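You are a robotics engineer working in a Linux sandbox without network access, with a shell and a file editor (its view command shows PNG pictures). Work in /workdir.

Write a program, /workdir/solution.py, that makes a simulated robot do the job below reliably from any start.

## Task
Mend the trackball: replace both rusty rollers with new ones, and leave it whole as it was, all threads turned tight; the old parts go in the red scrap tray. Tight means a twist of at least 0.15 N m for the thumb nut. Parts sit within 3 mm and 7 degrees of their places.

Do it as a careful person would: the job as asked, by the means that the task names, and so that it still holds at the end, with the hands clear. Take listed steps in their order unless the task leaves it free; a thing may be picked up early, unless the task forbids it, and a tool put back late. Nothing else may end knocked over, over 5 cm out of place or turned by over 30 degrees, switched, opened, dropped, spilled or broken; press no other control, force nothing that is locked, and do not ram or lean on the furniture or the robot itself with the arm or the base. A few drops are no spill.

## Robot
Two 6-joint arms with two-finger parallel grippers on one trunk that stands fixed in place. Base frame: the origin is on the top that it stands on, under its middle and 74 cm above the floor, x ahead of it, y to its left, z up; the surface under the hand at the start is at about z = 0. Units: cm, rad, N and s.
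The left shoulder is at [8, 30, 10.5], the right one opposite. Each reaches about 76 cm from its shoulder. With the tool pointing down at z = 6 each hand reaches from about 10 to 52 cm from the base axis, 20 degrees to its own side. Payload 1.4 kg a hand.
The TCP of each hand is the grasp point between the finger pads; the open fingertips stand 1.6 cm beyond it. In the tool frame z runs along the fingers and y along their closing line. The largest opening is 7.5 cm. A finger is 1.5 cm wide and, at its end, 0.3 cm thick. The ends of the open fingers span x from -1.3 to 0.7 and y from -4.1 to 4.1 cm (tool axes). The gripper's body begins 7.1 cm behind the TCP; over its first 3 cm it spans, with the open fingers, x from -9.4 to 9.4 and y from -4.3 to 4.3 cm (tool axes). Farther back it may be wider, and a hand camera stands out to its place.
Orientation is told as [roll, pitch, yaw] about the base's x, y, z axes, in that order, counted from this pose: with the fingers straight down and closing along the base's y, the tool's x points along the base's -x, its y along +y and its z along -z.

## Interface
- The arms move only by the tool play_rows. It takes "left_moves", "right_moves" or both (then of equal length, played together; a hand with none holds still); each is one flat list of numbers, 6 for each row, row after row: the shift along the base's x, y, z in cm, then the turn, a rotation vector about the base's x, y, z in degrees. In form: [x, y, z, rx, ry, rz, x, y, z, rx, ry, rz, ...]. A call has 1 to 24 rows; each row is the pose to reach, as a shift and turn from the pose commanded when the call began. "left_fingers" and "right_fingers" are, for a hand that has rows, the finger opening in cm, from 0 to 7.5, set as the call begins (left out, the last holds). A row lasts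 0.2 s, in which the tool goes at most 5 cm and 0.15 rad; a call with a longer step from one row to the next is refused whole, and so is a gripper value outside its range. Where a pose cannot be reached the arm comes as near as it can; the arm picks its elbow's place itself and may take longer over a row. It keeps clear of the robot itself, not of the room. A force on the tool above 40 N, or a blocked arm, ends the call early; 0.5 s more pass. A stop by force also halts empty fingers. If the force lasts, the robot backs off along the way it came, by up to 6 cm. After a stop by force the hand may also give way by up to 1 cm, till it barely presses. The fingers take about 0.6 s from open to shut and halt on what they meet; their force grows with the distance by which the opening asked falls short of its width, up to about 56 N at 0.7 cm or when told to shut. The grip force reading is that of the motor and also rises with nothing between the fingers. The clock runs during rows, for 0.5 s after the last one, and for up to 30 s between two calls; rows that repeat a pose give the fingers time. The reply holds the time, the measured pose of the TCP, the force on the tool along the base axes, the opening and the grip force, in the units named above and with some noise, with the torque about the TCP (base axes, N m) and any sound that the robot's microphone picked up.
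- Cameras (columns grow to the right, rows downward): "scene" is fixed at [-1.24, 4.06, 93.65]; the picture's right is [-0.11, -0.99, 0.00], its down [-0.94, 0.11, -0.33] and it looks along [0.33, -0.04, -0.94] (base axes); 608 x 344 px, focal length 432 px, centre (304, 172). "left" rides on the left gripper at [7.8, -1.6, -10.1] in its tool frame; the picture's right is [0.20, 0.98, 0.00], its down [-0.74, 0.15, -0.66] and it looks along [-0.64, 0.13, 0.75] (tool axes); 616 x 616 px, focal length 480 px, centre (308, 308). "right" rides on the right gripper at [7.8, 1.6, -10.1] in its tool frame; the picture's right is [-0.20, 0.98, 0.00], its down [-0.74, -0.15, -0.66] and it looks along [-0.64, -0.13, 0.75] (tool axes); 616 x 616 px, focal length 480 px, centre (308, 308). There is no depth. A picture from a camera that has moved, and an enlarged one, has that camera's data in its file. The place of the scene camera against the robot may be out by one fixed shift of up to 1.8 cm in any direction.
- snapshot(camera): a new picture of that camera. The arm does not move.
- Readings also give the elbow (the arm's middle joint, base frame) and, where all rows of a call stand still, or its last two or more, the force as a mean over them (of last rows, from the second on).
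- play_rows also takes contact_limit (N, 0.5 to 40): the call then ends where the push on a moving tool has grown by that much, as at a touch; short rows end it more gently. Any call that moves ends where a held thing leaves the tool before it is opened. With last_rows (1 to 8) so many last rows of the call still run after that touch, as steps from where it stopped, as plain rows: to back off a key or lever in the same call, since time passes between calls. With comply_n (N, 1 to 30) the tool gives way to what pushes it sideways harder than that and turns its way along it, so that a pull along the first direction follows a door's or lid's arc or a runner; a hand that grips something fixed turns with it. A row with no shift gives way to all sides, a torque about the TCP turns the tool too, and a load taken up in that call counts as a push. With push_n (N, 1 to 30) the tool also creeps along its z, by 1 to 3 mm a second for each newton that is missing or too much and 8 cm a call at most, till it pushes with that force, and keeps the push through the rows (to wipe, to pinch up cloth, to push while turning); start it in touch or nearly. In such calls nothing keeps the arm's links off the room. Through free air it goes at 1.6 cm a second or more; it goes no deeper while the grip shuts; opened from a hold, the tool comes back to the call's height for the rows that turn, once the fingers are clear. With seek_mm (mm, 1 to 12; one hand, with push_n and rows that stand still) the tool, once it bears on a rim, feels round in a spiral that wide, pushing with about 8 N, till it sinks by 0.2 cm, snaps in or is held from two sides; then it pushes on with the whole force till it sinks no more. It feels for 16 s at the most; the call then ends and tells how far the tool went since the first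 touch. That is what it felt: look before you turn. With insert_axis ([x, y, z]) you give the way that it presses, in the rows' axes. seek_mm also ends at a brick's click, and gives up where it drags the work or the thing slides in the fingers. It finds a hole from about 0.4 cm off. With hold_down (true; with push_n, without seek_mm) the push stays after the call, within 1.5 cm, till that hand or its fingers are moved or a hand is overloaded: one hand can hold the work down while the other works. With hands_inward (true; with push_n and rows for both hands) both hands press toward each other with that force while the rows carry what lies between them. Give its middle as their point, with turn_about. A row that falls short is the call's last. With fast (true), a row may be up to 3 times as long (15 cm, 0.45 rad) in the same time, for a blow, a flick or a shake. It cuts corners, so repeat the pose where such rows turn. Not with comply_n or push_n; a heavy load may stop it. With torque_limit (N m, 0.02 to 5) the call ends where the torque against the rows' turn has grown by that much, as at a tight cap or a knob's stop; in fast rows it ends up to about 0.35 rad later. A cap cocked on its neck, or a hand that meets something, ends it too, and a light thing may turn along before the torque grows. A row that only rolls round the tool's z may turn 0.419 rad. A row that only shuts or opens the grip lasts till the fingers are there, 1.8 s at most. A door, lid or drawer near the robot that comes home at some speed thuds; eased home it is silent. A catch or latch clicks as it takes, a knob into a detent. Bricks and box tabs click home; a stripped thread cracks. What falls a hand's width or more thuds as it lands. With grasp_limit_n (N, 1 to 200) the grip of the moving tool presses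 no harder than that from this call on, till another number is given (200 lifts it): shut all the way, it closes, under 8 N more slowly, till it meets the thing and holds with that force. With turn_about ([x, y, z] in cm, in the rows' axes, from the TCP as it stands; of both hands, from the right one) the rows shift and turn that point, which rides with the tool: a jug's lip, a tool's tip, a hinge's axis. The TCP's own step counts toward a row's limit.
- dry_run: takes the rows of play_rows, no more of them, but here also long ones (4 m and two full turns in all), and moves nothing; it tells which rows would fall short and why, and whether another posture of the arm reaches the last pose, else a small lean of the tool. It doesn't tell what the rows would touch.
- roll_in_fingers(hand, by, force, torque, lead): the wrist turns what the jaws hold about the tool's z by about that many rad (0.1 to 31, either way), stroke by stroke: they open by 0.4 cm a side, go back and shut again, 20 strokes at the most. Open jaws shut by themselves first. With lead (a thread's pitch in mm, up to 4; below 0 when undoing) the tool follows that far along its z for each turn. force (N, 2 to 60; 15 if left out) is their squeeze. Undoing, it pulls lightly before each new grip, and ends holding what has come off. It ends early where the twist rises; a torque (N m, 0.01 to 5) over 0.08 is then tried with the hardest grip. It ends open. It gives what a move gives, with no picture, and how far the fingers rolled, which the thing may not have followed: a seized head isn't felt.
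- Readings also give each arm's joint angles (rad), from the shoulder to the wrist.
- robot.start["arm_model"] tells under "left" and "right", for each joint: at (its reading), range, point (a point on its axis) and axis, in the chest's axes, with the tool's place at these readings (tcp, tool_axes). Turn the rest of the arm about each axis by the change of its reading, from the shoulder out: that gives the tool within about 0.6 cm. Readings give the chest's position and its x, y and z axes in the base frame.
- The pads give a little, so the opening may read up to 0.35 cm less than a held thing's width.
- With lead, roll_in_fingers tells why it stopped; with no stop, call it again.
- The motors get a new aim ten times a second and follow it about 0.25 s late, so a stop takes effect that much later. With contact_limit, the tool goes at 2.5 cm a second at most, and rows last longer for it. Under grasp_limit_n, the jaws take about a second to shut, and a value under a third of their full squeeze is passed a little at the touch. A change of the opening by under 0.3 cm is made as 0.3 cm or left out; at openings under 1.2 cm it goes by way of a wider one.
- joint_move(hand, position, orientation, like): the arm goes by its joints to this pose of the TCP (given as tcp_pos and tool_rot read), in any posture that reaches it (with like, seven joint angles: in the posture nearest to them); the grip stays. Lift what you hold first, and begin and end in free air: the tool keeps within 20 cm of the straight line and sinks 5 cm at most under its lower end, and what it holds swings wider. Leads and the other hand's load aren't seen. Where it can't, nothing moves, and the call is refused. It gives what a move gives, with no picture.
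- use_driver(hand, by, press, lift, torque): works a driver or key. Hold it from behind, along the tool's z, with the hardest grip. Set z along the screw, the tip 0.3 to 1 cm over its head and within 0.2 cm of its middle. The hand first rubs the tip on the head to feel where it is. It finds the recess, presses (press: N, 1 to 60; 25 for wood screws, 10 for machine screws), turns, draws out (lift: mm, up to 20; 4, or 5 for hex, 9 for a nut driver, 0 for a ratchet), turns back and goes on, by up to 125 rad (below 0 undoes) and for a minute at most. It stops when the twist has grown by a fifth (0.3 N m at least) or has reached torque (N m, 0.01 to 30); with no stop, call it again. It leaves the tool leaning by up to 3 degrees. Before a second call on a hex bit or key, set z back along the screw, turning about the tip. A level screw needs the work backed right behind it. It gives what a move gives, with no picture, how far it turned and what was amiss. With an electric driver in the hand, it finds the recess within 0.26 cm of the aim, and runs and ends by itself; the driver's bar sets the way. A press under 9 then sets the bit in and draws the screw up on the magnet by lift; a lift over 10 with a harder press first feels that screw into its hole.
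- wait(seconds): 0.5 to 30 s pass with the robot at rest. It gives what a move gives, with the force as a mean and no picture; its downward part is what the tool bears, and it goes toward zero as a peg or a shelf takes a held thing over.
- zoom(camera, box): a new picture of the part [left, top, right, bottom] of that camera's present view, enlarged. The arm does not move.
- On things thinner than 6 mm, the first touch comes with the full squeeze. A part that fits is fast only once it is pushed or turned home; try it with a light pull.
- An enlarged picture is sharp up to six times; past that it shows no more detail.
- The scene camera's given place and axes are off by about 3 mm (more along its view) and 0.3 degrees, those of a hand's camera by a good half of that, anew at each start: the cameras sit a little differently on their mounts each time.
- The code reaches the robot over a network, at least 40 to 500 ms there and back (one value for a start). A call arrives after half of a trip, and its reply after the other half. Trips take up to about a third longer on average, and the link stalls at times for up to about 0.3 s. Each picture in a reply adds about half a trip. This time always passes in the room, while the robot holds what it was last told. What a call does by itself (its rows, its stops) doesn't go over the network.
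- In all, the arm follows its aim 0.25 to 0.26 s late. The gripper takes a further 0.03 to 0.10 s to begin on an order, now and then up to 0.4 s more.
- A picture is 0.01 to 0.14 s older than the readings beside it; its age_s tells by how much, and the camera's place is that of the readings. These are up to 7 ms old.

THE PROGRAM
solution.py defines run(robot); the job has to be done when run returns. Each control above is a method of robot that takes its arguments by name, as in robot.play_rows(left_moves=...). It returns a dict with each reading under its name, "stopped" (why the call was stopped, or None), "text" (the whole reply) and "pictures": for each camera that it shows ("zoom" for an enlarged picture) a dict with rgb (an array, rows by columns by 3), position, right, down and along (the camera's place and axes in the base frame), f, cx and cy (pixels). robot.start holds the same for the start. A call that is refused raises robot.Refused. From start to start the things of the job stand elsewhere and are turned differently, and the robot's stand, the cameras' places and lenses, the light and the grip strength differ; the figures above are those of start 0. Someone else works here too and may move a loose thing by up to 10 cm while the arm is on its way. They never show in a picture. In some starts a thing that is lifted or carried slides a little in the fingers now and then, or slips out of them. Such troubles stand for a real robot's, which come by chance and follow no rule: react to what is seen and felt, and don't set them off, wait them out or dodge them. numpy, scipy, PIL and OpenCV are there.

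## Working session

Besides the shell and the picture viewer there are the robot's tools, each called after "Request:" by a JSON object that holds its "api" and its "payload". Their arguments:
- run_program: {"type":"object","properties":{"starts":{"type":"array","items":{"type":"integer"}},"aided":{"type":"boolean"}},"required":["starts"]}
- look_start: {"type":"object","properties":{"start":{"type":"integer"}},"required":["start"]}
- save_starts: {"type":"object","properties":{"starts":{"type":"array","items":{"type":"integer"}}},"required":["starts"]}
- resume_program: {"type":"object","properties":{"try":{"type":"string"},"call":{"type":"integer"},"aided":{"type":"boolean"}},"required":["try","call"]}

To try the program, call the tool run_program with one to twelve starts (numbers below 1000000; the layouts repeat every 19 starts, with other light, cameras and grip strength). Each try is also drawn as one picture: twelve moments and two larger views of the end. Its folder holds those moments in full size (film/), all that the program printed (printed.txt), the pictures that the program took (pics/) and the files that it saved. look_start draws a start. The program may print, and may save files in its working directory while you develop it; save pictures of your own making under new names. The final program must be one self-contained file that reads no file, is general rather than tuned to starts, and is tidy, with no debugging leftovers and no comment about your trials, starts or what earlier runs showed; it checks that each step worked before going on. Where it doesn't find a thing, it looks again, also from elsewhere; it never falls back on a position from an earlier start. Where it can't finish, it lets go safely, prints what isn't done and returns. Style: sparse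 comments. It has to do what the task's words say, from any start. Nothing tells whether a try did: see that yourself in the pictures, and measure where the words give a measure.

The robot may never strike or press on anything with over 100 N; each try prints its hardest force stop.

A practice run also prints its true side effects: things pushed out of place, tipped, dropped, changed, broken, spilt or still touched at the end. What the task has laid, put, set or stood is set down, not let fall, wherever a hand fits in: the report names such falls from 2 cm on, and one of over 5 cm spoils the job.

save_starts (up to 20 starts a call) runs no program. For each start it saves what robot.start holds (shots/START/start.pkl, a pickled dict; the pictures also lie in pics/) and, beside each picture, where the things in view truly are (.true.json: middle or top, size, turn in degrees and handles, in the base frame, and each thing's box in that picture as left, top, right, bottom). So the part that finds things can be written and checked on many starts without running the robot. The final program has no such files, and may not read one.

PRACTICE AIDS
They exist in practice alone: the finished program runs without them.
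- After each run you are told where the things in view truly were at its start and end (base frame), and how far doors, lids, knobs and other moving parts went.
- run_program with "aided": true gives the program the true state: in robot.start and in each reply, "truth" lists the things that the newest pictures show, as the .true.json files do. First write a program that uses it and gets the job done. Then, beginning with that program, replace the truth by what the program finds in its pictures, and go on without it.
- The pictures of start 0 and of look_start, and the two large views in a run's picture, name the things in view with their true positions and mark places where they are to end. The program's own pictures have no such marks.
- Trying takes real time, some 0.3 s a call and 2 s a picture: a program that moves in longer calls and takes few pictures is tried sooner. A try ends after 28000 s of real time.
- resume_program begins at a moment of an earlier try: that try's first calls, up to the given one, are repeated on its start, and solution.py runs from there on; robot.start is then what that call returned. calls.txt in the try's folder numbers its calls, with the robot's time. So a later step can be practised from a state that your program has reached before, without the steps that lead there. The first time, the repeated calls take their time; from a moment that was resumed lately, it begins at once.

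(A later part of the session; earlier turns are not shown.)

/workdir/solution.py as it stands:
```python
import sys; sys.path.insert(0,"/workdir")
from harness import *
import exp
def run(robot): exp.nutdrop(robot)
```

```bash
cd /workdir && ls && cat build.sh drv.sh && wc -l src/*.py && cat src/e_bench.py
```

```text
__pycache__
aims.py
aims2.py
aims3.py
build.sh
drv.sh
dv.py
ed.py
exp.py
harness.py
job.py
lg.py
mont.py
obs_tiles.pkl
old
pics
runs
shots
show.py
solution.py
src
start0
sv.py
t1.py
t10.py
t11.py
t12.py
t13.py
t14.py
t15.py
t16.py
t2.py
t3.py
t4.py
t5.py
t6.py
t7.py
t8.py
t9.py
turns.py
v
#!/bin/bash
cd /workdir; cat src/*.py > job.py
#!/bin/bash
# drv.sh 'args for drive'
cd /workdir; ./build.sh
printf 'import sys; sys.path.insert(0,"/workdir")\nfrom harness import *\nimport exp\ndef run(robot): drive(robot, %s)\n' "$1" > solution.py
python -c "import job" 
  213 src/a_geom.py
  167 src/b_models.py
  266 src/c_view.py
  325 src/d_arm.py
  298 src/e_bench.py
  481 src/f_job.py
 1750 total


# ---------------------------------------------------------------- keeping track of the bench

def grid(xs, ys):
    return np.stack(np.meshgrid(xs, ys), -1).reshape(-1, 2).astype(float)


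CELLS = grid(np.arange(-14, 14.1), np.arange(-36, 36.1))
CELLS = np.c_[CELLS, np.full(len(CELLS), BOARD_Z)]


class Thing:
    """A part and its pose. Seated things serve as landmarks; a lost one has to be found before it is used."""

    def __init__(self, part, pose=None):
        self.part, self.pose = part, pose
        self.seated, self.lost = pose is not None, pose is None
        self.missed, self.tried = [], []

    def seen_at(self, pose):
        self.pose, self.lost, self.seated = pose, False, False
        for seat in self.part.seats:
            if self.part is NUT:
                seat = raised(seat, np.clip(pose[2, 3] - LID_Z, 0, THREAD))
            shift, angle = self.part.off(pose, seat)
            if shift < 0.25 and angle < 0.08:
                self.pose, self.seated = seat, True

    def trust(self, fit):
        """How far a fit is to be believed: less if little of it shows, or where the thing has been missed before."""
        missed = sum(norm(fit.pose[:3, 3] - p) < 1.5 for p in self.missed)
        return fit.quality * min(fit.share / 0.7, 1) ** 0.3 - 0.06 * missed

    def at(self, seat):
        return self.seated and norm(self.pose[:2, 3] - seat[:2, 3]) < 0.3


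class Bench:
    """What is known of the things, the looks that keep it true, and safe ways for the arms between them."""

    def __init__(self, robot):
        self.robot, self.arms = robot, []
        self.arms += [Arm(robot, hand, self.arms) for hand in HANDS]
        self.arm = self.load = self.held = None
        self.clutter = np.full(len(CELLS), 0.3)
        self.cover, self.ball, self.tray = Thing(COVER, HERE), Thing(BALL, BALL_SEAT), Thing(TRAY)
        self.nuts, self.rusty = [Thing(NUT, M) for M in STUDS], [Thing(RUSTY, M) for M in SEATS]
        self.new = [Thing(NEW), Thing(NEW)]
        self.things = [self.cover, self.ball, self.tray] + self.nuts + self.rusty + self.new

    def case(self, but=None):
        """The base and what is seated in it."""
        things = [t for t in self.things if t.seated and t is not but and not t.at(BALL_REST)
                  and not (self.cover.seated and t.part in (NEW, RUSTY))]
        return [(BASE, HERE)] + ([] if self.cover.seated else INSIDE) + [(t.part.shape, t.pose) for t in things]

    def loose(self, but=None):
        things = [t for t in self.things if t is not but and not t.lost and (not t.seated or t.at(BALL_REST))]
        return [(t.part.shape, t.pose) for t in things] + ([] if self.cover.seated else [IDLER])

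    def shapes(self, but=None):
        return AROUND + self.case(but) + self.loose(but)

    def height(self, P):
        """The height of what a loose thing would lie on."""
        z = np.where(np.abs(P[:, :2]).max(1) < HALF, FLOOR_Z, ground(P))
        for thing, half, top in ((self.tray, (7.3, 4.85), TRAY_FLOOR), (self.cover, (HALF, HALF), LID_Z)):
            if not thing.lost and thing is not self.load:
                z[np.all(np.abs(apply(inv(thing.pose), P)[:, :2]) < half, 1)] = thing.pose[2, 3] + top
        return z

    def idle_hand(self, arm):
        other = self.arms[arm is self.arms[0]]
        return other.true(other.parked)[0]

    def apart(self, arm, P):
        """Whether a hand at these points keeps well away from the other one."""
        return norm(P[..., :2] - self.idle_hand(arm)[:2, 3], axis=-1) > 20

    def room(self, arm, but, P):
        """How far points are from all that an arm must not touch."""
        group = Group(self.shapes(but) + [(HAND, self.idle_hand(arm)), LEAFLET, WALL, (TRUNK, arm.stand)])
        return np.minimum(group.distance(P.reshape(-1, 3)).reshape(P.shape[:-1]), P[..., 2])

    def travel(self, goal, opening=None):
        """Takes the working arm to joint angles, no higher than it must."""
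        arm, best = self.arm, None
        points = hand_points(arm.width, opening or arm.width)
        if self.load:
            points = np.vstack([points, apply(self.held, self.load.part.shape.skin)])
        for height in np.arange(min(arm.tool[2, 3], arm.true(goal)[0][2, 3]), 19, 1.5):
            level = [arm.lifted(q, height) for q in [arm.q] + blend(arm.q, goal)]
            path = blend(arm.q, level[0], 0.04) + level + level[-1:] + blend(level[-1], goal, 0.04)
            room = self.room(arm, self.load, np.array([apply(arm.true(q)[0], points) for q in level])).min(1)
            room = np.minimum(room, [arm.elbow_room(q) for q in level])
            cost = np.sum(np.maximum(1.6 - room, 0) ** 2) + 0.1 * height
            if best is None or cost < best[0]:
                best = cost, path
            if room.min() > 1.6:
                break
        if not arm.follow(best[1], opening=opening):
            raise Mishap("the arm was stopped on its way")

    def rest(self):
        if self.arm and np.abs(self.arm.q - self.arm.parked).max() > 0.1:
            self.travel(self.arm.parked)

    def use(self, arm):
        if arm is not self.arm:
            self.rest()
            self.arm = arm
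        if not arm.calibrated:
            for twist in (0, 0.8, -0.8):
                self.peer((0, 0), twist, 14 if twist else 16, needed=True)
            arm.calibrated = True

    def hover(self, point, twist, height):
        """Takes the hand to where its camera looks down on a place. False if it can't get there."""
        arm = self.arm
        out = arm.outward(point)
        for back in (3, 6, 9, 0, -3):
            goal = arm.upright(np.r_[point - back * flat(0, 0, 0, out)[:2, 0], height], out + twist)
            if goal is None or not self.apart(arm, goal[:3, 3]):
                continue
            if self.room(arm, self.load, apply(goal, hand_points(arm.width))).min() > 2.5:
                self.travel(arm.solve(goal))
                return True
        return False

    def peer(self, point, twist=0.0, height=13, needed=False):
        return self.look(needed=needed) if self.hover(point, twist, height) else None

    def look(self, but=None, needed=False):
        """A hand picture, whose landmarks correct the arm; its screens are all things but one."""
        arm = self.arm
        view, case = arm.look(), self.case(but)
        if self.load:
            self.load.pose = arm.tool @ self.held
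        others = self.loose() + ([(but.part.shape, but.pose)] if but and but.seated else [])
        view.screens = Group(others + AROUND)
        if not arm.sight(view, Group(case), False) and needed and len(view.edges(Group(case), HERE)) > 100:
            arm.allow(1.5, 0.05)
            if not arm.sight(view, Group(case), False, 0.45):
                for each in self.arms:
                    each.allow(3, 0.08)
                    each.calibrated = False
                raise Mishap("the trackball was not where it had been")
        view.screens = Group(others + case)
        arm.sight(view, Group(AROUND), True)
        if self.load:
            self.load.pose = arm.tool @ self.held
        self.note_clutter(view)
        view.screens = Group(self.shapes(but))
        return view

    def note_clutter(self, view):
        view.screens = Group(self.shapes())
        seen = view.sees(CELLS + 0.05 * Z) & (norm(CELLS - view.pose[:3, 3], axis=1) < view.f / 12)
        self.clutter[seen] += 0.6 * (1 - view.share("bare", CELLS[seen, None]) - self.clutter[seen])

    def find_board(self):
        """Looks down on the bench with either hand till the trackball shows."""
        for arm in self.arms:
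            self.rest()
            self.arm = arm
            for x, y in ((33, 3), (33, 16), (33, -10), (22, 3)):
                for each in self.arms:
                    each.base = flat(-x, -y)
                if not self.hover((0, 0), 0, 18):
                    continue
                fits = detect(arm.look(), WHOLE, lambda P: np.zeros(len(P)), lambda P: norm(P[:, :2], axis=1) < 14)
                if fits:
                    pose = max(fits, key=lambda fit: fit.quality).pose
                    arm.base = inv(flat(*pose[:2, 3], 0, heading(pose[:3, 0]))) @ arm.base
                    self.use(arm)
                    for each in self.arms:
                        each.base = each.base if each is arm else arm.stand
                    return
        raise Mishap("the trackball is not to be seen")

    def scene_views(self):
        """Enlarged pictures of the bench from the scene camera, lined up on the trackball, less the arms."""
        whole, views = View(self.robot.start["pictures"]["scene"]), []
        whole.pose = self.arm.stand @ whole.pose
        for centre in grid((-13, 6), (-26, -4, 18)):
            uv = whole.project(np.c_[centre + 13 * grid((-1, 1), (-1, 1)), [2] * 4])
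            corners = np.r_[np.clip(uv.min(0), 0, whole.size - 20), np.clip(uv.max(0), 20, whole.size)]
            view = View(self.robot.zoom(camera="scene", box=[int(c) for c in corners])["pictures"]["zoom"])
            view.pose, view.screens = self.arm.stand @ view.pose, Group(self.loose())
            for arm in self.arms:
                joints = arm.joints(arm.q)
                for link in zip(joints, joints[1:]):
                    view.block(np.vstack([joint + LINK.skin() for joint in link]), 1)
                for solid in HAND.solids:
                    view.block(apply(arm.tool, solid.skin()), 1)
            views.append(view)
        fit = Fit(views, Group(AROUND + self.case()), HERE, np.r_[1.5, 1.5, 1.0, 0.005, 0.005, 0.03]).search()
        for view in views:
            view.pose = inv(fit.pose) @ view.pose
            self.note_clutter(view)
        return views

    def outlooks(self, near):
        """Pictures in which to search, the handiest first."""
        if near is not None:
            for twist in (0, 1.3, -1.3):
                yield self.peer(near, twist)
        self.rest()
        yield from self.scene_views()
        for twist in (0, 1.4, -1.4):
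            for point in np.array([(-14, -26), (-20, -12), (0, -14), (6, -28), (10, -4), (0, 0),
                                   (8, 10), (-4, 12), (-18, 4), (-12, 24), (4, 26)], float):
                if not self.load:
                    self.use(min(self.arms, key=lambda arm: norm(arm.shoulder[:2] - point)))
                yield self.peer(point, twist)

    def spot(self, view, thing):
        """The best fit of a thing anywhere in a view, other than where something else is."""
        part = thing.part
        taken = [t.pose[:3, 3] for t in self.things if t.part is part and t is not thing and not t.lost]

        def allowed(P):
            return np.all(np.abs(P[:, :2] + (8, 0)) < (25, 44), 1) & (norm(P[:, :2] - self.arm.stand[:2, 3], axis=1) > 6)

        def sunk(fit):
            return np.mean(view.screens.distance(apply(fit.pose, part.shape.skin)) < -0.8 * part.grain)

        view.screens = Group(self.shapes(thing))
        fits = [fit for fit in detect(view, part, self.height, allowed)
                if fit.quality > 0.5 and fit.share > 0.4 and (part is COVER or sunk(fit) < 0.1)
                and all(norm(fit.pose[:3, 3] - p) > 2 for p in taken)]
        return max(fits, key=thing.trust, default=None)

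    def hunt(self, *things):
        """Searches for those of the things that are lost; the longer it takes, the less sure a find need be."""
        finds = {thing: [] for thing in things if thing.lost}
        if not finds:
            return
        last = next(iter(finds)).pose
        for count, view in enumerate(self.outlooks(None if last is None else last[:2, 3])):
            for thing in list(finds):
                finds[thing].append(view and self.spot(view, thing))
                taken = [t.pose[:3, 3] for t in self.things if t.part is thing.part and not t.lost]
                fits = [fit for fit in finds[thing] if fit and all(norm(fit.pose[:3, 3] - p) > 2 for p in taken)]
                best = max(fits, key=thing.trust, default=None)
                if best and thing.trust(best) > 0.58 - 0.008 * count:
                    thing.seen_at(best.pose)
                    del finds[thing]
            if not finds:
                return
        raise Mishap(f"a {next(iter(finds)).part.name} is not to be found")

    def inspect(self, thing):
        """Measures a thing again from close by."""
        self.hunt(thing)
        point = thing.pose[:2, 3]
        if not self.load:
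            self.use(min(self.arms, key=lambda arm: norm(arm.shoulder[:2] - point)))
        any(self.hover(point, twist, height) for height in (10, 14) for twist in (0, 1, -1))
        self.locate(thing)

    def locate(self, thing, needed=False):
        """Measures a thing's pose from where the hand is."""
        part, guess = thing.part, thing.pose
        view = self.look(thing, needed)
        fit = match(view, part, guess, part.slack(guess, (0.35, 0.35, 0.25), np.array([0.2, 0.2, 0.3]) / (1 + 5 * part.grain)))
        if not fit or fit.quality < 0.5:
            fit = self.spot(view, thing) or fit
        if not fit:
            thing.lost, thing.seated = True, False
            thing.missed.append(guess[:3, 3])
            raise Mishap(f"a {part.name} is not where it was")
        thing.seen_at(fit.pose)
        if thing.seated:
            self.arm.sight(view, Group([(part.shape, thing.pose)]), thing.at(BALL_REST))
        else:
            thing.lost = True
            level = part.lying(*fit.pose[:2, 3], heading(fit.pose[:3, 0]), self.height(fit.pose[None, :3, 3])[0])
            thing.lost = False
            shift, angle = part.off(fit.pose, level)
            if shift < 0.3 and angle < 0.07:
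                thing.pose = Fit([view], part.shape, level, part.slack(level, (0.2, 0.2, 0.08), (0.012, 0.012, 0.1))).refine((3, 2, 2)).pose
        return fit

    def check_load(self, needed=False):
        """Measures how the load sits in the hand."""
        arm, thing = self.arm, self.load
        part, view = thing.part, self.look(needed=needed)
        view.screens = Group([])
        slack = part.slack(thing.pose, (0.1, 0.04, 0.1), (0.015, 0.03, 0.015), arm.tool[:3, :3])
        still = match(view, part, thing.pose, slack, 0.3, 0.48, wide=False)
        slid = match(view, part, thing.pose, 4 * slack, 0.3, 0.55)
        fit = slid if slid and (not still or slid.quality > still.quality + 0.04) else still
        if not fit or arm.width < 0.6 * part.width:
            raise Mishap(f"a {part.name} is not properly in the hand")
        thing.pose, self.held = fit.pose, inv(arm.tool) @ fit.pose
        return fit
```

```bash
cd /workdir && cat src/f_job.py
```

```text
# ---------------------------------------------------------------- the job

class Job(Bench):
    """The steps of the repair. Each starts from what is known, so it can be begun again after a mishap."""

    def stance(self, arm, thing, held, places):
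        """The best of the (cost, pose) places for a thing so held, as (cost, pose, spin), or None."""
        part = thing.part
        options = [(cost, pose, spin) for cost, pose in places for spin in part.spins]
        tools = np.array([pose @ spin for _, pose, spin in options]) @ inv(held)
        twist = np.array([abs(wrap(facing(M) - arm.outward(M[:3, 3]))) for M in tools])
        lean = np.arccos(np.clip(-tools[:, 2, 2], -1, 1))
        costs = np.array([o[0] for o in options]) + 2 * lean + 0.1 * twist ** 2
        reach = norm(tools[:, :2, 3] - arm.shoulder[:2], axis=1)
        keep = np.flatnonzero((twist < 2.1) & (lean < 0.7) & (reach < 58) & self.apart(arm, tools[:, :3, 3]))
        keep = keep[np.argsort(costs[keep])[:300]]
        if not len(keep):
            return None
        points = hand_points(part.width, part.opening)
        room = self.room(arm, thing, np.array([apply(M, points) for M in tools[keep]]))
        wanted = np.interp(points[:, 2], (-7, 0, TIP), (1.6, 0.6, 0.25))
        costs[keep] += 3 * np.maximum(1 - room / wanted, 0).max(1) ** 2
        keep = keep[room.min(1) > -0.1]
        margin = 0.02 if thing is self.load else 0.05
        for k in keep[np.argsort(costs[keep])]:
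            if all(arm.solve(raised(tools[k], h), margin) is not None for h in (min(part.rise, 4.5), 0)):
                return costs[k], options[k][1], options[k][2]

    def ways(self, holds):
        return [(cost, arm, held) for arm in self.arms for cost, held in holds]

    def plan(self, thing, places, ways=None):
        """How to take a thing so that it can be put at one of the places: (cost, arm, held, spin), or None."""
        best = None
        for cost, arm, held in ways or self.ways(thing.part.holds):
            failed = [hold is held for hand, hold in thing.tried if hand is arm]
            if len(failed) > 2:
                continue
            cost += 0.3 * (arm is not self.arm) + 0.5 * sum(failed)
            take = (not best or cost < best[0]) and self.stance(arm, thing, held, [(cost, thing.pose)])
            give = take and (not best or take[0] < best[0]) and self.stance(arm, thing, held, places)
            if give and (not best or take[0] + give[0] < best[0]):
                best = take[0] + give[0], arm, held, take[2]
        return best

    def vacant(self, thing, places, margin, most=16):
        """The best of the (cost, pose) places at which a thing has room."""
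        skin, poses = thing.part.shape.skin, np.array([pose for _, pose in places])
        group = Group([item for item in self.shapes(thing) if item[0] is not BOARD] + [LEAFLET])
        P = skin @ poses[:, :3, :3].transpose(0, 2, 1) + poses[:, None, :3, 3]
        room = group.distance(P.reshape(-1, 3)).reshape(len(poses), -1).min(1)
        costs = np.array([cost for cost, _ in places]) + 2 * np.maximum(1 - room / margin, 0) ** 2
        for k, pose in enumerate(poses):
            under = thing.part.shape.bounds.distance(apply(inv(pose), CELLS)) < 1.2
            costs[k] += 0.3 * np.sum(self.clutter[under] ** 3)
        return [(costs[k], poses[k]) for k in np.argsort(costs) if room[k] > 0.3][:most]

    def spots(self, thing):
        """Free places on the board at which to leave a thing."""
        part = thing.part
        if part is COVER:
            places = [(0.04 * abs(x + 2) + 0.03 * abs(y), part.lying(x, y))
                      for x, y in grid(range(-8, 9), np.r_[-30:-14, 15:31]) if (x + y) % 2 == 0]
            return self.vacant(thing, places, 1.5)
        points = [p for p in grid(range(-12, 12, 2), range(-30, 31, 2)) if np.abs(p).max() > 10]
        if part is NUT:
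            places = self.vacant(thing, [(0.03 * norm(p - thing.pose[:2, 3]), part.lying(*p)) for p in points], 3.5, 6)
            return [(cost + 4 * drop, raised(pose, drop)) for cost, pose in places for drop in (0, 0.25, 0.5)]
        right = self.arms[1]
        places = [(0.03 * norm(p - (-10, -6)), part.lying(*p, right.outward(p))) for p in points if p[1] < 8]
        return [(cost + 0.2 * abs(twist), pose @ inv(part.rest) @ flat(0, 0, 0, twist) @ part.rest)
                for cost, pose in self.vacant(thing, places, 4.5, 6) for twist in (0, -0.8, 0.8, -1.55, 1.55)]

    def tray_spots(self, thing):
        places = []
        for x, y in grid(np.arange(-4.5, 4.6, 1.5), (-1.5, 0, 1.5)):
            p = apply(self.tray.pose, (x, y, TRAY_FLOOR + 0.1))
            overhang = ground(p + np.sign(p) * (1.5, 1.5, 0)) < p[2] - 1
            for yaw in np.arange(4) * np.pi / 2 + heading(self.tray.pose[:3, 0]):
                centred = RUSTY.lying(p[0], p[1], yaw, p[2]) @ frame(0.7 * X)
                places.append((3 * overhang + 0.3 * abs(abs(x) - 3) / 3, centred))
        self.clutter[self.tray.part.shape.bounds.distance(apply(inv(self.tray.pose), CELLS)) < 1] = 0
        return self.vacant(thing, places, 1.6, 30)

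    def take(self, thing, places, ways=None):
        """Picks a thing up so that it can be put at one of the places."""
        part = thing.part
        for _ in range(3):
            self.hunt(thing)
            plan, before = self.plan(thing, places, ways), thing.pose
            if not plan:
                thing.tried.clear()
                self.inspect(thing)
                raise Mishap(f"no hand can get at a {part.name}")
            _, arm, held, spin = plan
            self.use(arm)
            grasp = spin @ inv(held)
            self.travel(arm.above(thing.pose @ grasp, 4.5), part.opening)
            self.locate(thing, thing.seated and not thing.at(BALL_REST))
            if np.dot(part.off(thing.pose, before), (1, 4)) < 0.7:
                break
        thing.tried.append((arm, held))
        for height in (2.0, 0.5):
            before = thing.pose
            self.descend(thing.pose @ grasp, height, 0.08)
            self.locate(thing)
            if np.dot(part.off(thing.pose, before), (1, 3)) > 1.2:
                raise Mishap(f"a {part.name} has moved")
        self.descend(thing.pose @ grasp, 0, 0.05)
        if abs(arm.grip(0, part.force) - part.width) > 0.4 and abs(arm.grip(0, part.force) - part.width) > 0.4:
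            raise Mishap(f"the fingers missed a {part.name}")
        self.lift(thing, thing.pose @ spin)
        thing.tried.clear()

    def lift(self, thing, pose):
        arm = self.arm
        self.load, self.held, thing.seated = thing, inv(arm.tool) @ pose, False
        top = raised(arm.tool, thing.part.rise)
        arm.slide(raised(arm.tool, 1.0), 0.4)
        arm.slide(top, 1.0)
        self.check_load()

    def descend(self, goal, height, within):
        goal = raised(goal, height)
        if not self.arm.slide(goal, 0.7) or norm(self.arm.settle(goal, within)[:3]) > 0.6:
            raise Mishap("the hand was stopped on its way down")

    def line_up(self, pose, stops):
        """Brings the load over a pose, then down by stages."""
        self.travel(self.arm.above(pose @ inv(self.held), self.load.part.rise))
        self.check_load()
        for height in stops:
            self.descend(pose @ inv(self.held), height, 0.04)
            self.check_load()

    def let_go(self, pose):
        arm, thing = self.arm, self.load
        thing.pose, self.load = pose, None
        arm.grip(max(thing.part.opening, arm.width + 1))
        arm.slide(raised(arm.tool, 2.5), 0.8)
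        self.locate(thing)

    def put(self, places, stops=()):
        choice = self.stance(self.arm, self.load, self.held, places)
        if not choice:
            raise Mishap(f"a {self.load.part.name} can't be put down as it is held")
        _, place, spin = choice
        self.line_up(place @ spin, stops)
        self.arm.slide(raised(place @ spin @ inv(self.held), -0.05), 0.5)
        self.let_go(place)

    def hold(self, thing, places, ways=None):
        """Sees to it that a thing is in the hand in a way that suits one of the places."""
        if self.load is thing and not self.stance(self.arm, thing, self.held, places):
            self.put(self.spots(thing))
        if self.load is not thing:
            self.take(thing, places, ways)

    def set_aside(self, thing):
        self.hold(thing, self.spots(thing))
        self.put(self.spots(thing))

    def seat(self, thing, seat, ways=None):
        if not thing.at(seat):
            self.hold(thing, [(0, seat)], ways)
            self.put([(0, seat)], thing.part.stops)
        if not thing.at(seat):
            self.inspect(thing)
        if not thing.at(seat):
            raise Mishap(f"a {thing.part.name} does not sit right")

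    def in_tray(self, thing):
        return not thing.lost and thing is not self.load and np.all(
            np.abs(apply(inv(self.tray.pose) @ thing.pose, -0.7 * X)) < (7, 4.6, 3))

    def scrap(self, roller):
        self.hunt(self.tray, roller)
        if not self.in_tray(roller):
            self.hold(roller, self.tray_spots(roller))
            self.inspect(self.tray)
            self.put(self.tray_spots(roller))
        if not self.in_tray(roller):
            raise Mishap("a rusty roller is not in the tray")

    def fit_roller(self):
        """Seats one new roller, held with its disc toward the camera; one that lies the wrong way is turned first."""
        ways = self.ways(NEW.holds[:len(NEW.holds) // 2])
        seats = [seat for seat in SEATS if not any(roller.at(seat) for roller in self.new)]
        for _ in range(3):
            rollers = [self.load] if self.load else [roller for roller in self.new if not roller.seated]
            if rollers and all(roller.lost for roller in rollers):
                self.hunt(rollers[0])
            rollers = [roller for roller in rollers if not roller.lost and not roller.seated]
            if not rollers:
                return
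            choices = [(self.stance(self.arm, roller, self.held, [(0, seat)]) if self.load
                        else self.plan(roller, [(0, seat)], ways), roller, seat) for seat in seats for roller in rollers]
            choices = [(plan[0] + (seat is SEATS[1]), roller, seat) for plan, roller, seat in choices if plan]
            if choices:
                return self.seat(*min(choices, key=lambda choice: choice[0])[1:], ways)
            self.set_aside(rollers[0])
        raise Mishap("a new roller can't be brought to its bearings")

    def fit_ball(self):
        """Puts the ball back. If it has gone astray, the rollers are seen to first."""
        self.hunt(self.ball)
        if not self.ball.seated and self.ball is not self.load:
            self.seat(self.ball, BALL_REST)
            for roller in self.new:
                self.inspect(roller)
        for _ in range(sum(not roller.seated for roller in self.new)):
            self.fit_roller()
        self.seat(self.ball, BALL_SEAT)

    # ------------------------------------------------------------ the nuts

    @staticmethod
    def span(arm, held, stud):
        """The least and the greatest yaw through which an arm can turn a nut so held."""
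        out, ends = arm.outward(stud[:3, 3]), []
        for side in (-1, 1):
            twist = 0.0
            while twist < 2 and arm.solve(flat(*stud[:2, 3], LID_Z + 1, out + side * twist) @ inv(held), 0.04) is not None:
                twist += 0.1
            ends.append(out + side * (twist - 0.1))
        return ends

    def strokes(self, stud):
        """The ways to hold a nut on a stud; those that turn it farthest cost least."""
        ways = [(cost, np.diff(self.span(arm, held, stud))[0], arm, held) for cost, arm, held in self.ways(NUT.holds)]
        return [(4 + cost - span, arm, held) for cost, span, arm, held in ways if span > 1]

    def reach_nut(self, nut, higher=0.0):
        """Sets the open fingers round a nut on its stud. Gives the hold and the ends of the stroke."""
        for _ in range(2):
            _, arm, held = min(self.strokes(nut.pose), key=lambda way: way[0] + 0.4 * (way[1] is not self.arm))
            self.use(arm)
        held = held @ frame(-higher * Z)
        yaws = self.span(arm, held, nut.pose)
        grasp = flat(0, 0, 0, np.mean(yaws)) @ inv(held)
        self.travel(arm.above(nut.pose @ grasp, 2.5), NUT.opening)
        self.gauge(nut)
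        self.descend(nut.pose @ grasp, 1.2, 0.15)
        self.descend(nut.pose @ grasp, 0, 0.2)
        return held, *yaws

    def gauge(self, nut):
        """Measures how far a nut stands above the cover."""
        view = self.look(nut, True)
        fit = match(view, NUT, nut.pose, np.array([0.03, 0.03, 0.2, 0.01, 0.01, 1e-3]), 0.45)
        if fit:
            nut.pose = raised(nut.pose, fit.pose[2, 3] - nut.pose[2, 3])
        else:
            self.locate(nut)
        if not nut.seated:
            raise Mishap("a nut is not on its stud")
        return nut.pose[2, 3] - LID_Z

    def wind_back(self, nut, held, yaw, measure=False):
        """Opens the fingers and takes them back round a nut for the next stroke."""
        self.wind(nut, held, yaw, 0, 2, opening=NUT.opening, grasp_limit_n=200)
        for arm in self.arms:
            arm.allow(0.015, 0.004, play=True)
        if measure:
            self.gauge(nut)
        else:
            self.look(needed=True)
        self.arm.settle(nut.pose @ flat(0, 0, 0, yaw) @ inv(held), 0.1, 3)
        return nut.pose[2, 3] - LID_Z

    def wind(self, nut, held, end, lead=0.0, pause=0, step=0.42, **options):
        """Turns the hand about a nut's axis to a yaw, rising by the lead. Gives the angle turned."""
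        arm = self.arm
        start, path = arm.yaw_at(nut.pose), [arm.q]
        for yaw in np.linspace(start, end, int(abs(end - start) / step) + 2)[1:]:
            pose = raised(nut.pose, (yaw - start) * lead) @ flat(0, 0, 0, yaw)
            path.append(arm.invert(pose @ inv(held), path[-1], arm.true))
        if any(q is None for q in path):
            raise Mishap("a nut can't be turned from here")
        arm.follow(path[:1] * pause + path[1:], learn=False, fast=step > 0.15, **options)
        turned = arm.yaw_at(nut.pose) - start
        nut.pose = raised(nut.pose, turned * lead)
        return turned

    def stud_from_hand(self, nut):
        view = self.arm.look()
        view.screens = Group(self.loose() + AROUND + [(NUT.shape, raised(nut.pose, h)) for h in (0, 0.5)])
        fit = Fit([view], Group(self.case(nut)), HERE, np.r_[[0.2] * 3, [0.015] * 3]).search()
        return apply(inv(self.arm.tool) @ fit.pose, nut.pose[:3, 3])

    def is_free(self, nut):
        """Pulls lightly on a gripped nut, by stages, and sees whether the case stays behind."""
        arm = self.arm
        start, before = arm.tool, self.stud_from_hand(nut)
        for rise in (0.3, 0.7):
            for _ in range(3):
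                if gap(arm.tool, start)[2] < rise:
                    arm.send([arm.aim + arm.line(raised(arm.tool, 0.35))[-1] - arm.q])
            if gap(arm.tool, start)[2] < 0.6 * rise or self.stud_from_hand(nut)[2] - before[2] < 0.6 * rise:
                arm.slide(start, learn=False)
                return False
        return True

    def unscrew(self, nut):
        held, low, high = self.reach_nut(nut)
        counted = max(nut.pose[2, 3] - LID_Z, 0)
        for count in range(24):
            height = self.wind_back(nut, held, low, True)
            grasp = inv(self.arm.tool) @ nut.pose @ flat(0, 0, 0, low)
            counted += LEAD * self.wind(nut, held, high, LEAD, 2, opening=1.6 if counted < 0.07 or height < 0.05 else 2.0)
            if max(nut.pose[2, 3] - LID_Z, counted) > THREAD - 0.08 and self.is_free(nut):
                self.arm.grip(0, NUT.force)
                return self.lift(nut, self.arm.tool @ frame(grasp[:3, 3] * (1, 0, 1), held[:3, :3]))
        raise Mishap("a nut does not come off")

    def remove_nut(self, nut):
        self.hunt(nut)
        if nut.seated:
            self.unscrew(nut)
        if self.load is nut or np.abs(nut.pose[:2, 3]).max() < HALF + 2:
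            self.set_aside(nut)

    def start_nut(self, nut, stud):
        """Presses a nut on its stud and turns it till a light pull shows that the thread has caught."""
        top = raised(stud, THREAD)
        self.hold(nut, [(0, top)], self.strokes(stud))
        arm = self.arm
        for offset in ((0, 0), (0.1, 0), (-0.05, 0.09), (-0.05, -0.09)):
            low, high = self.span(arm, self.held, stud)
            start = top @ flat(*offset, 0, high)
            self.line_up(start, NUT.stops)
            self.descend(start @ inv(self.held), 0, 0.04)
            arm.slide(raised(start @ inv(self.held), -0.4), learn=False)
            nut.pose, nut.seated, self.load = top @ flat(*offset, -0.4), True, None
            self.wind(nut, self.held, low, LEAD, step=0.14)
            nut.pose = raised(top, (low - high) * LEAD)
            arm.slide(nut.pose @ flat(*offset, 0, low) @ inv(self.held), learn=False)
            if not self.is_free(nut):
                arm.grip(NUT.opening)
                return
            self.lift(nut, arm.tool @ self.held)
        raise Mishap("a nut does not catch its thread")

    def twist_home(self, nut, held, end):
        """Turns a gripped nut on in small steps. True once it steadily takes the wanted twist."""
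        arm, twists = self.arm, [0.0, 0.0]
        for yaw in np.arange(arm.yaw_at(nut.pose) - 0.08, end, -0.08):
            self.wind(nut, held, yaw)
            twists.append(arm.reply[arm.hand + "_ft_torque"][2])
            if np.median(twists[-3:]) > np.interp(np.sum(np.greater(twists, 0.2)), (3, 13), TIGHT):
                return True
            if len(twists) > 7 and max(twists[-4:]) < 0.14:
                break
        return False

    def tighten(self, nut):
        """Runs a nut down till it takes the wanted twist twice, the second time at once from a fresh grip."""
        counted, met = nut.pose, False
        held, low, high = self.reach_nut(nut, 0.25)
        arm, nut.pose = self.arm, counted
        for _ in range(24):
            nut.pose = raised(nut.pose, max(LID_Z - nut.pose[2, 3], 0))
            start = min(high, max(arm.yaw_at(nut.pose), low + 1.0)) if met else high
            if self.wind_back(nut, held, start) > 0.04 + (high - low) * LEAD and not met:
                self.wind(nut, held, low, LEAD, 2, opening=2.0)
                continue
            arm.grip(0)
            if not met:
                self.wind(nut, held, low + 0.3, LEAD, step=0.08, torque_limit=0.12)
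            met, again = self.twist_home(nut, held, low), met
            arm.grip(0)
            if met and again and start - arm.yaw_at(nut.pose) < 0.5:
                arm.grip(NUT.opening)
                arm.slide(raised(arm.tool, 2.5), 0.8)
                if self.gauge(nut) > 0.25:
                    raise Mishap("a nut jams above the cover")
                return
        raise Mishap("a nut does not run down its thread")

    def fit_nut(self, nut, stud):
        self.hunt(nut)
        if not nut.seated:
            self.start_nut(nut, next(M for M in [stud] + STUDS if not any(other.at(M) for other in self.nuts)))
        self.tighten(nut)

    # ------------------------------------------------------------ the whole

    def unload(self):
        """Sets the load down without relying on how it sits in the hand."""
        arm, thing = self.arm, self.load
        choice = self.stance(arm, thing, self.held, self.spots(thing))
        if choice:
            self.travel(arm.above(choice[1] @ choice[2] @ inv(self.held), thing.part.rise))
        skin = apply(arm.tool @ self.held, thing.part.shape.skin)
        arm.slide(raised(arm.tool, 0.2 - np.min(skin[:, 2] - self.height(skin))), 0.4, contact_limit=12)
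        thing.pose, thing.lost, self.load = arm.tool @ self.held, True, None

    def recover(self, keep=True):
        """Lets go of what is not properly held and draws the hand back."""
        arm, thing = self.arm, self.load
        if thing:
            try:
                self.check_load()
            except Mishap:
                keep = False
            if arm.width < 0.6 * thing.part.width:
                thing.lost, self.load = True, None
        if self.load and not keep:
            self.draw_back()
            self.unload()
        if not self.load and arm.width < 7:
            arm.grip(arm.width + 1.2)
        self.draw_back()

    def draw_back(self):
        arm = self.arm
        arm.follow(blend(arm.q, arm.lifted(arm.q, min(arm.tool[2, 3] + 3, 12)), 0.03))

    def attempt(self, step, *things):
        """Does a step, beginning it again after a mishap. False if it can't be done."""
        for tries in range(8):
            for arm in self.arms:
                arm.allow(0.08, 0.003)
            try:
                if tries and self.arm:
                    self.recover(keep=tries % 3 > 0)
                step(*things)
                return True
            except (Mishap, self.robot.Refused) as mishap:
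                print(f"Mishap: {mishap}")
        return False

    def prepare(self):
        for arm in self.arms:
            arm.find_mount(self.robot.start["pictures"][arm.hand])
            arm.follow(blend(arm.q, arm.parked))

    def check_scrap(self, roller):
        if roller is not self.load:
            self.inspect(roller)
        self.scrap(roller)

    def stand_clear(self):
        if self.load:
            self.recover(keep=False)
        self.rest()

    def steps(self):
        """The steps, each with what it gets done."""
        yield "making ready", self.prepare
        yield "finding the trackball", self.find_board
        yield "finding the tray and the new rollers", self.hunt, self.tray, *self.new
        for thing in [self.tray] + self.new:
            yield "finding the tray and the new rollers", self.inspect, thing
        for nut in self.nuts[::-1]:
            yield "taking the nuts off", self.remove_nut, nut
        yield "taking the cover off", self.set_aside, self.cover
        yield "taking the ball out", self.seat, self.ball, BALL_REST
        for roller in self.rusty:
            yield "scrapping the rusty rollers", self.scrap, roller
        for _ in SEATS:
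            yield "fitting the new rollers", self.fit_roller
        yield "putting the ball back", self.fit_ball
        yield "putting the cover back", self.seat, self.cover, HERE
        for nut, stud in zip(self.nuts, STUDS):
            yield "turning the nuts on tight", self.fit_nut, nut, stud
        for roller in self.rusty:
            yield "checking the scrap tray", self.check_scrap, roller


def run(robot):
    job = Job(robot)
    steps = list(job.steps())
    while steps and job.attempt(*steps[0][1:]):
        steps.pop(0)
    undone = list(dict.fromkeys(step[0] for step in steps))
    if not job.attempt(job.stand_clear):
        undone.append("moving the hands clear")
    print("Not done: " + "; ".join(undone) if undone else "The trackball is mended.")
```

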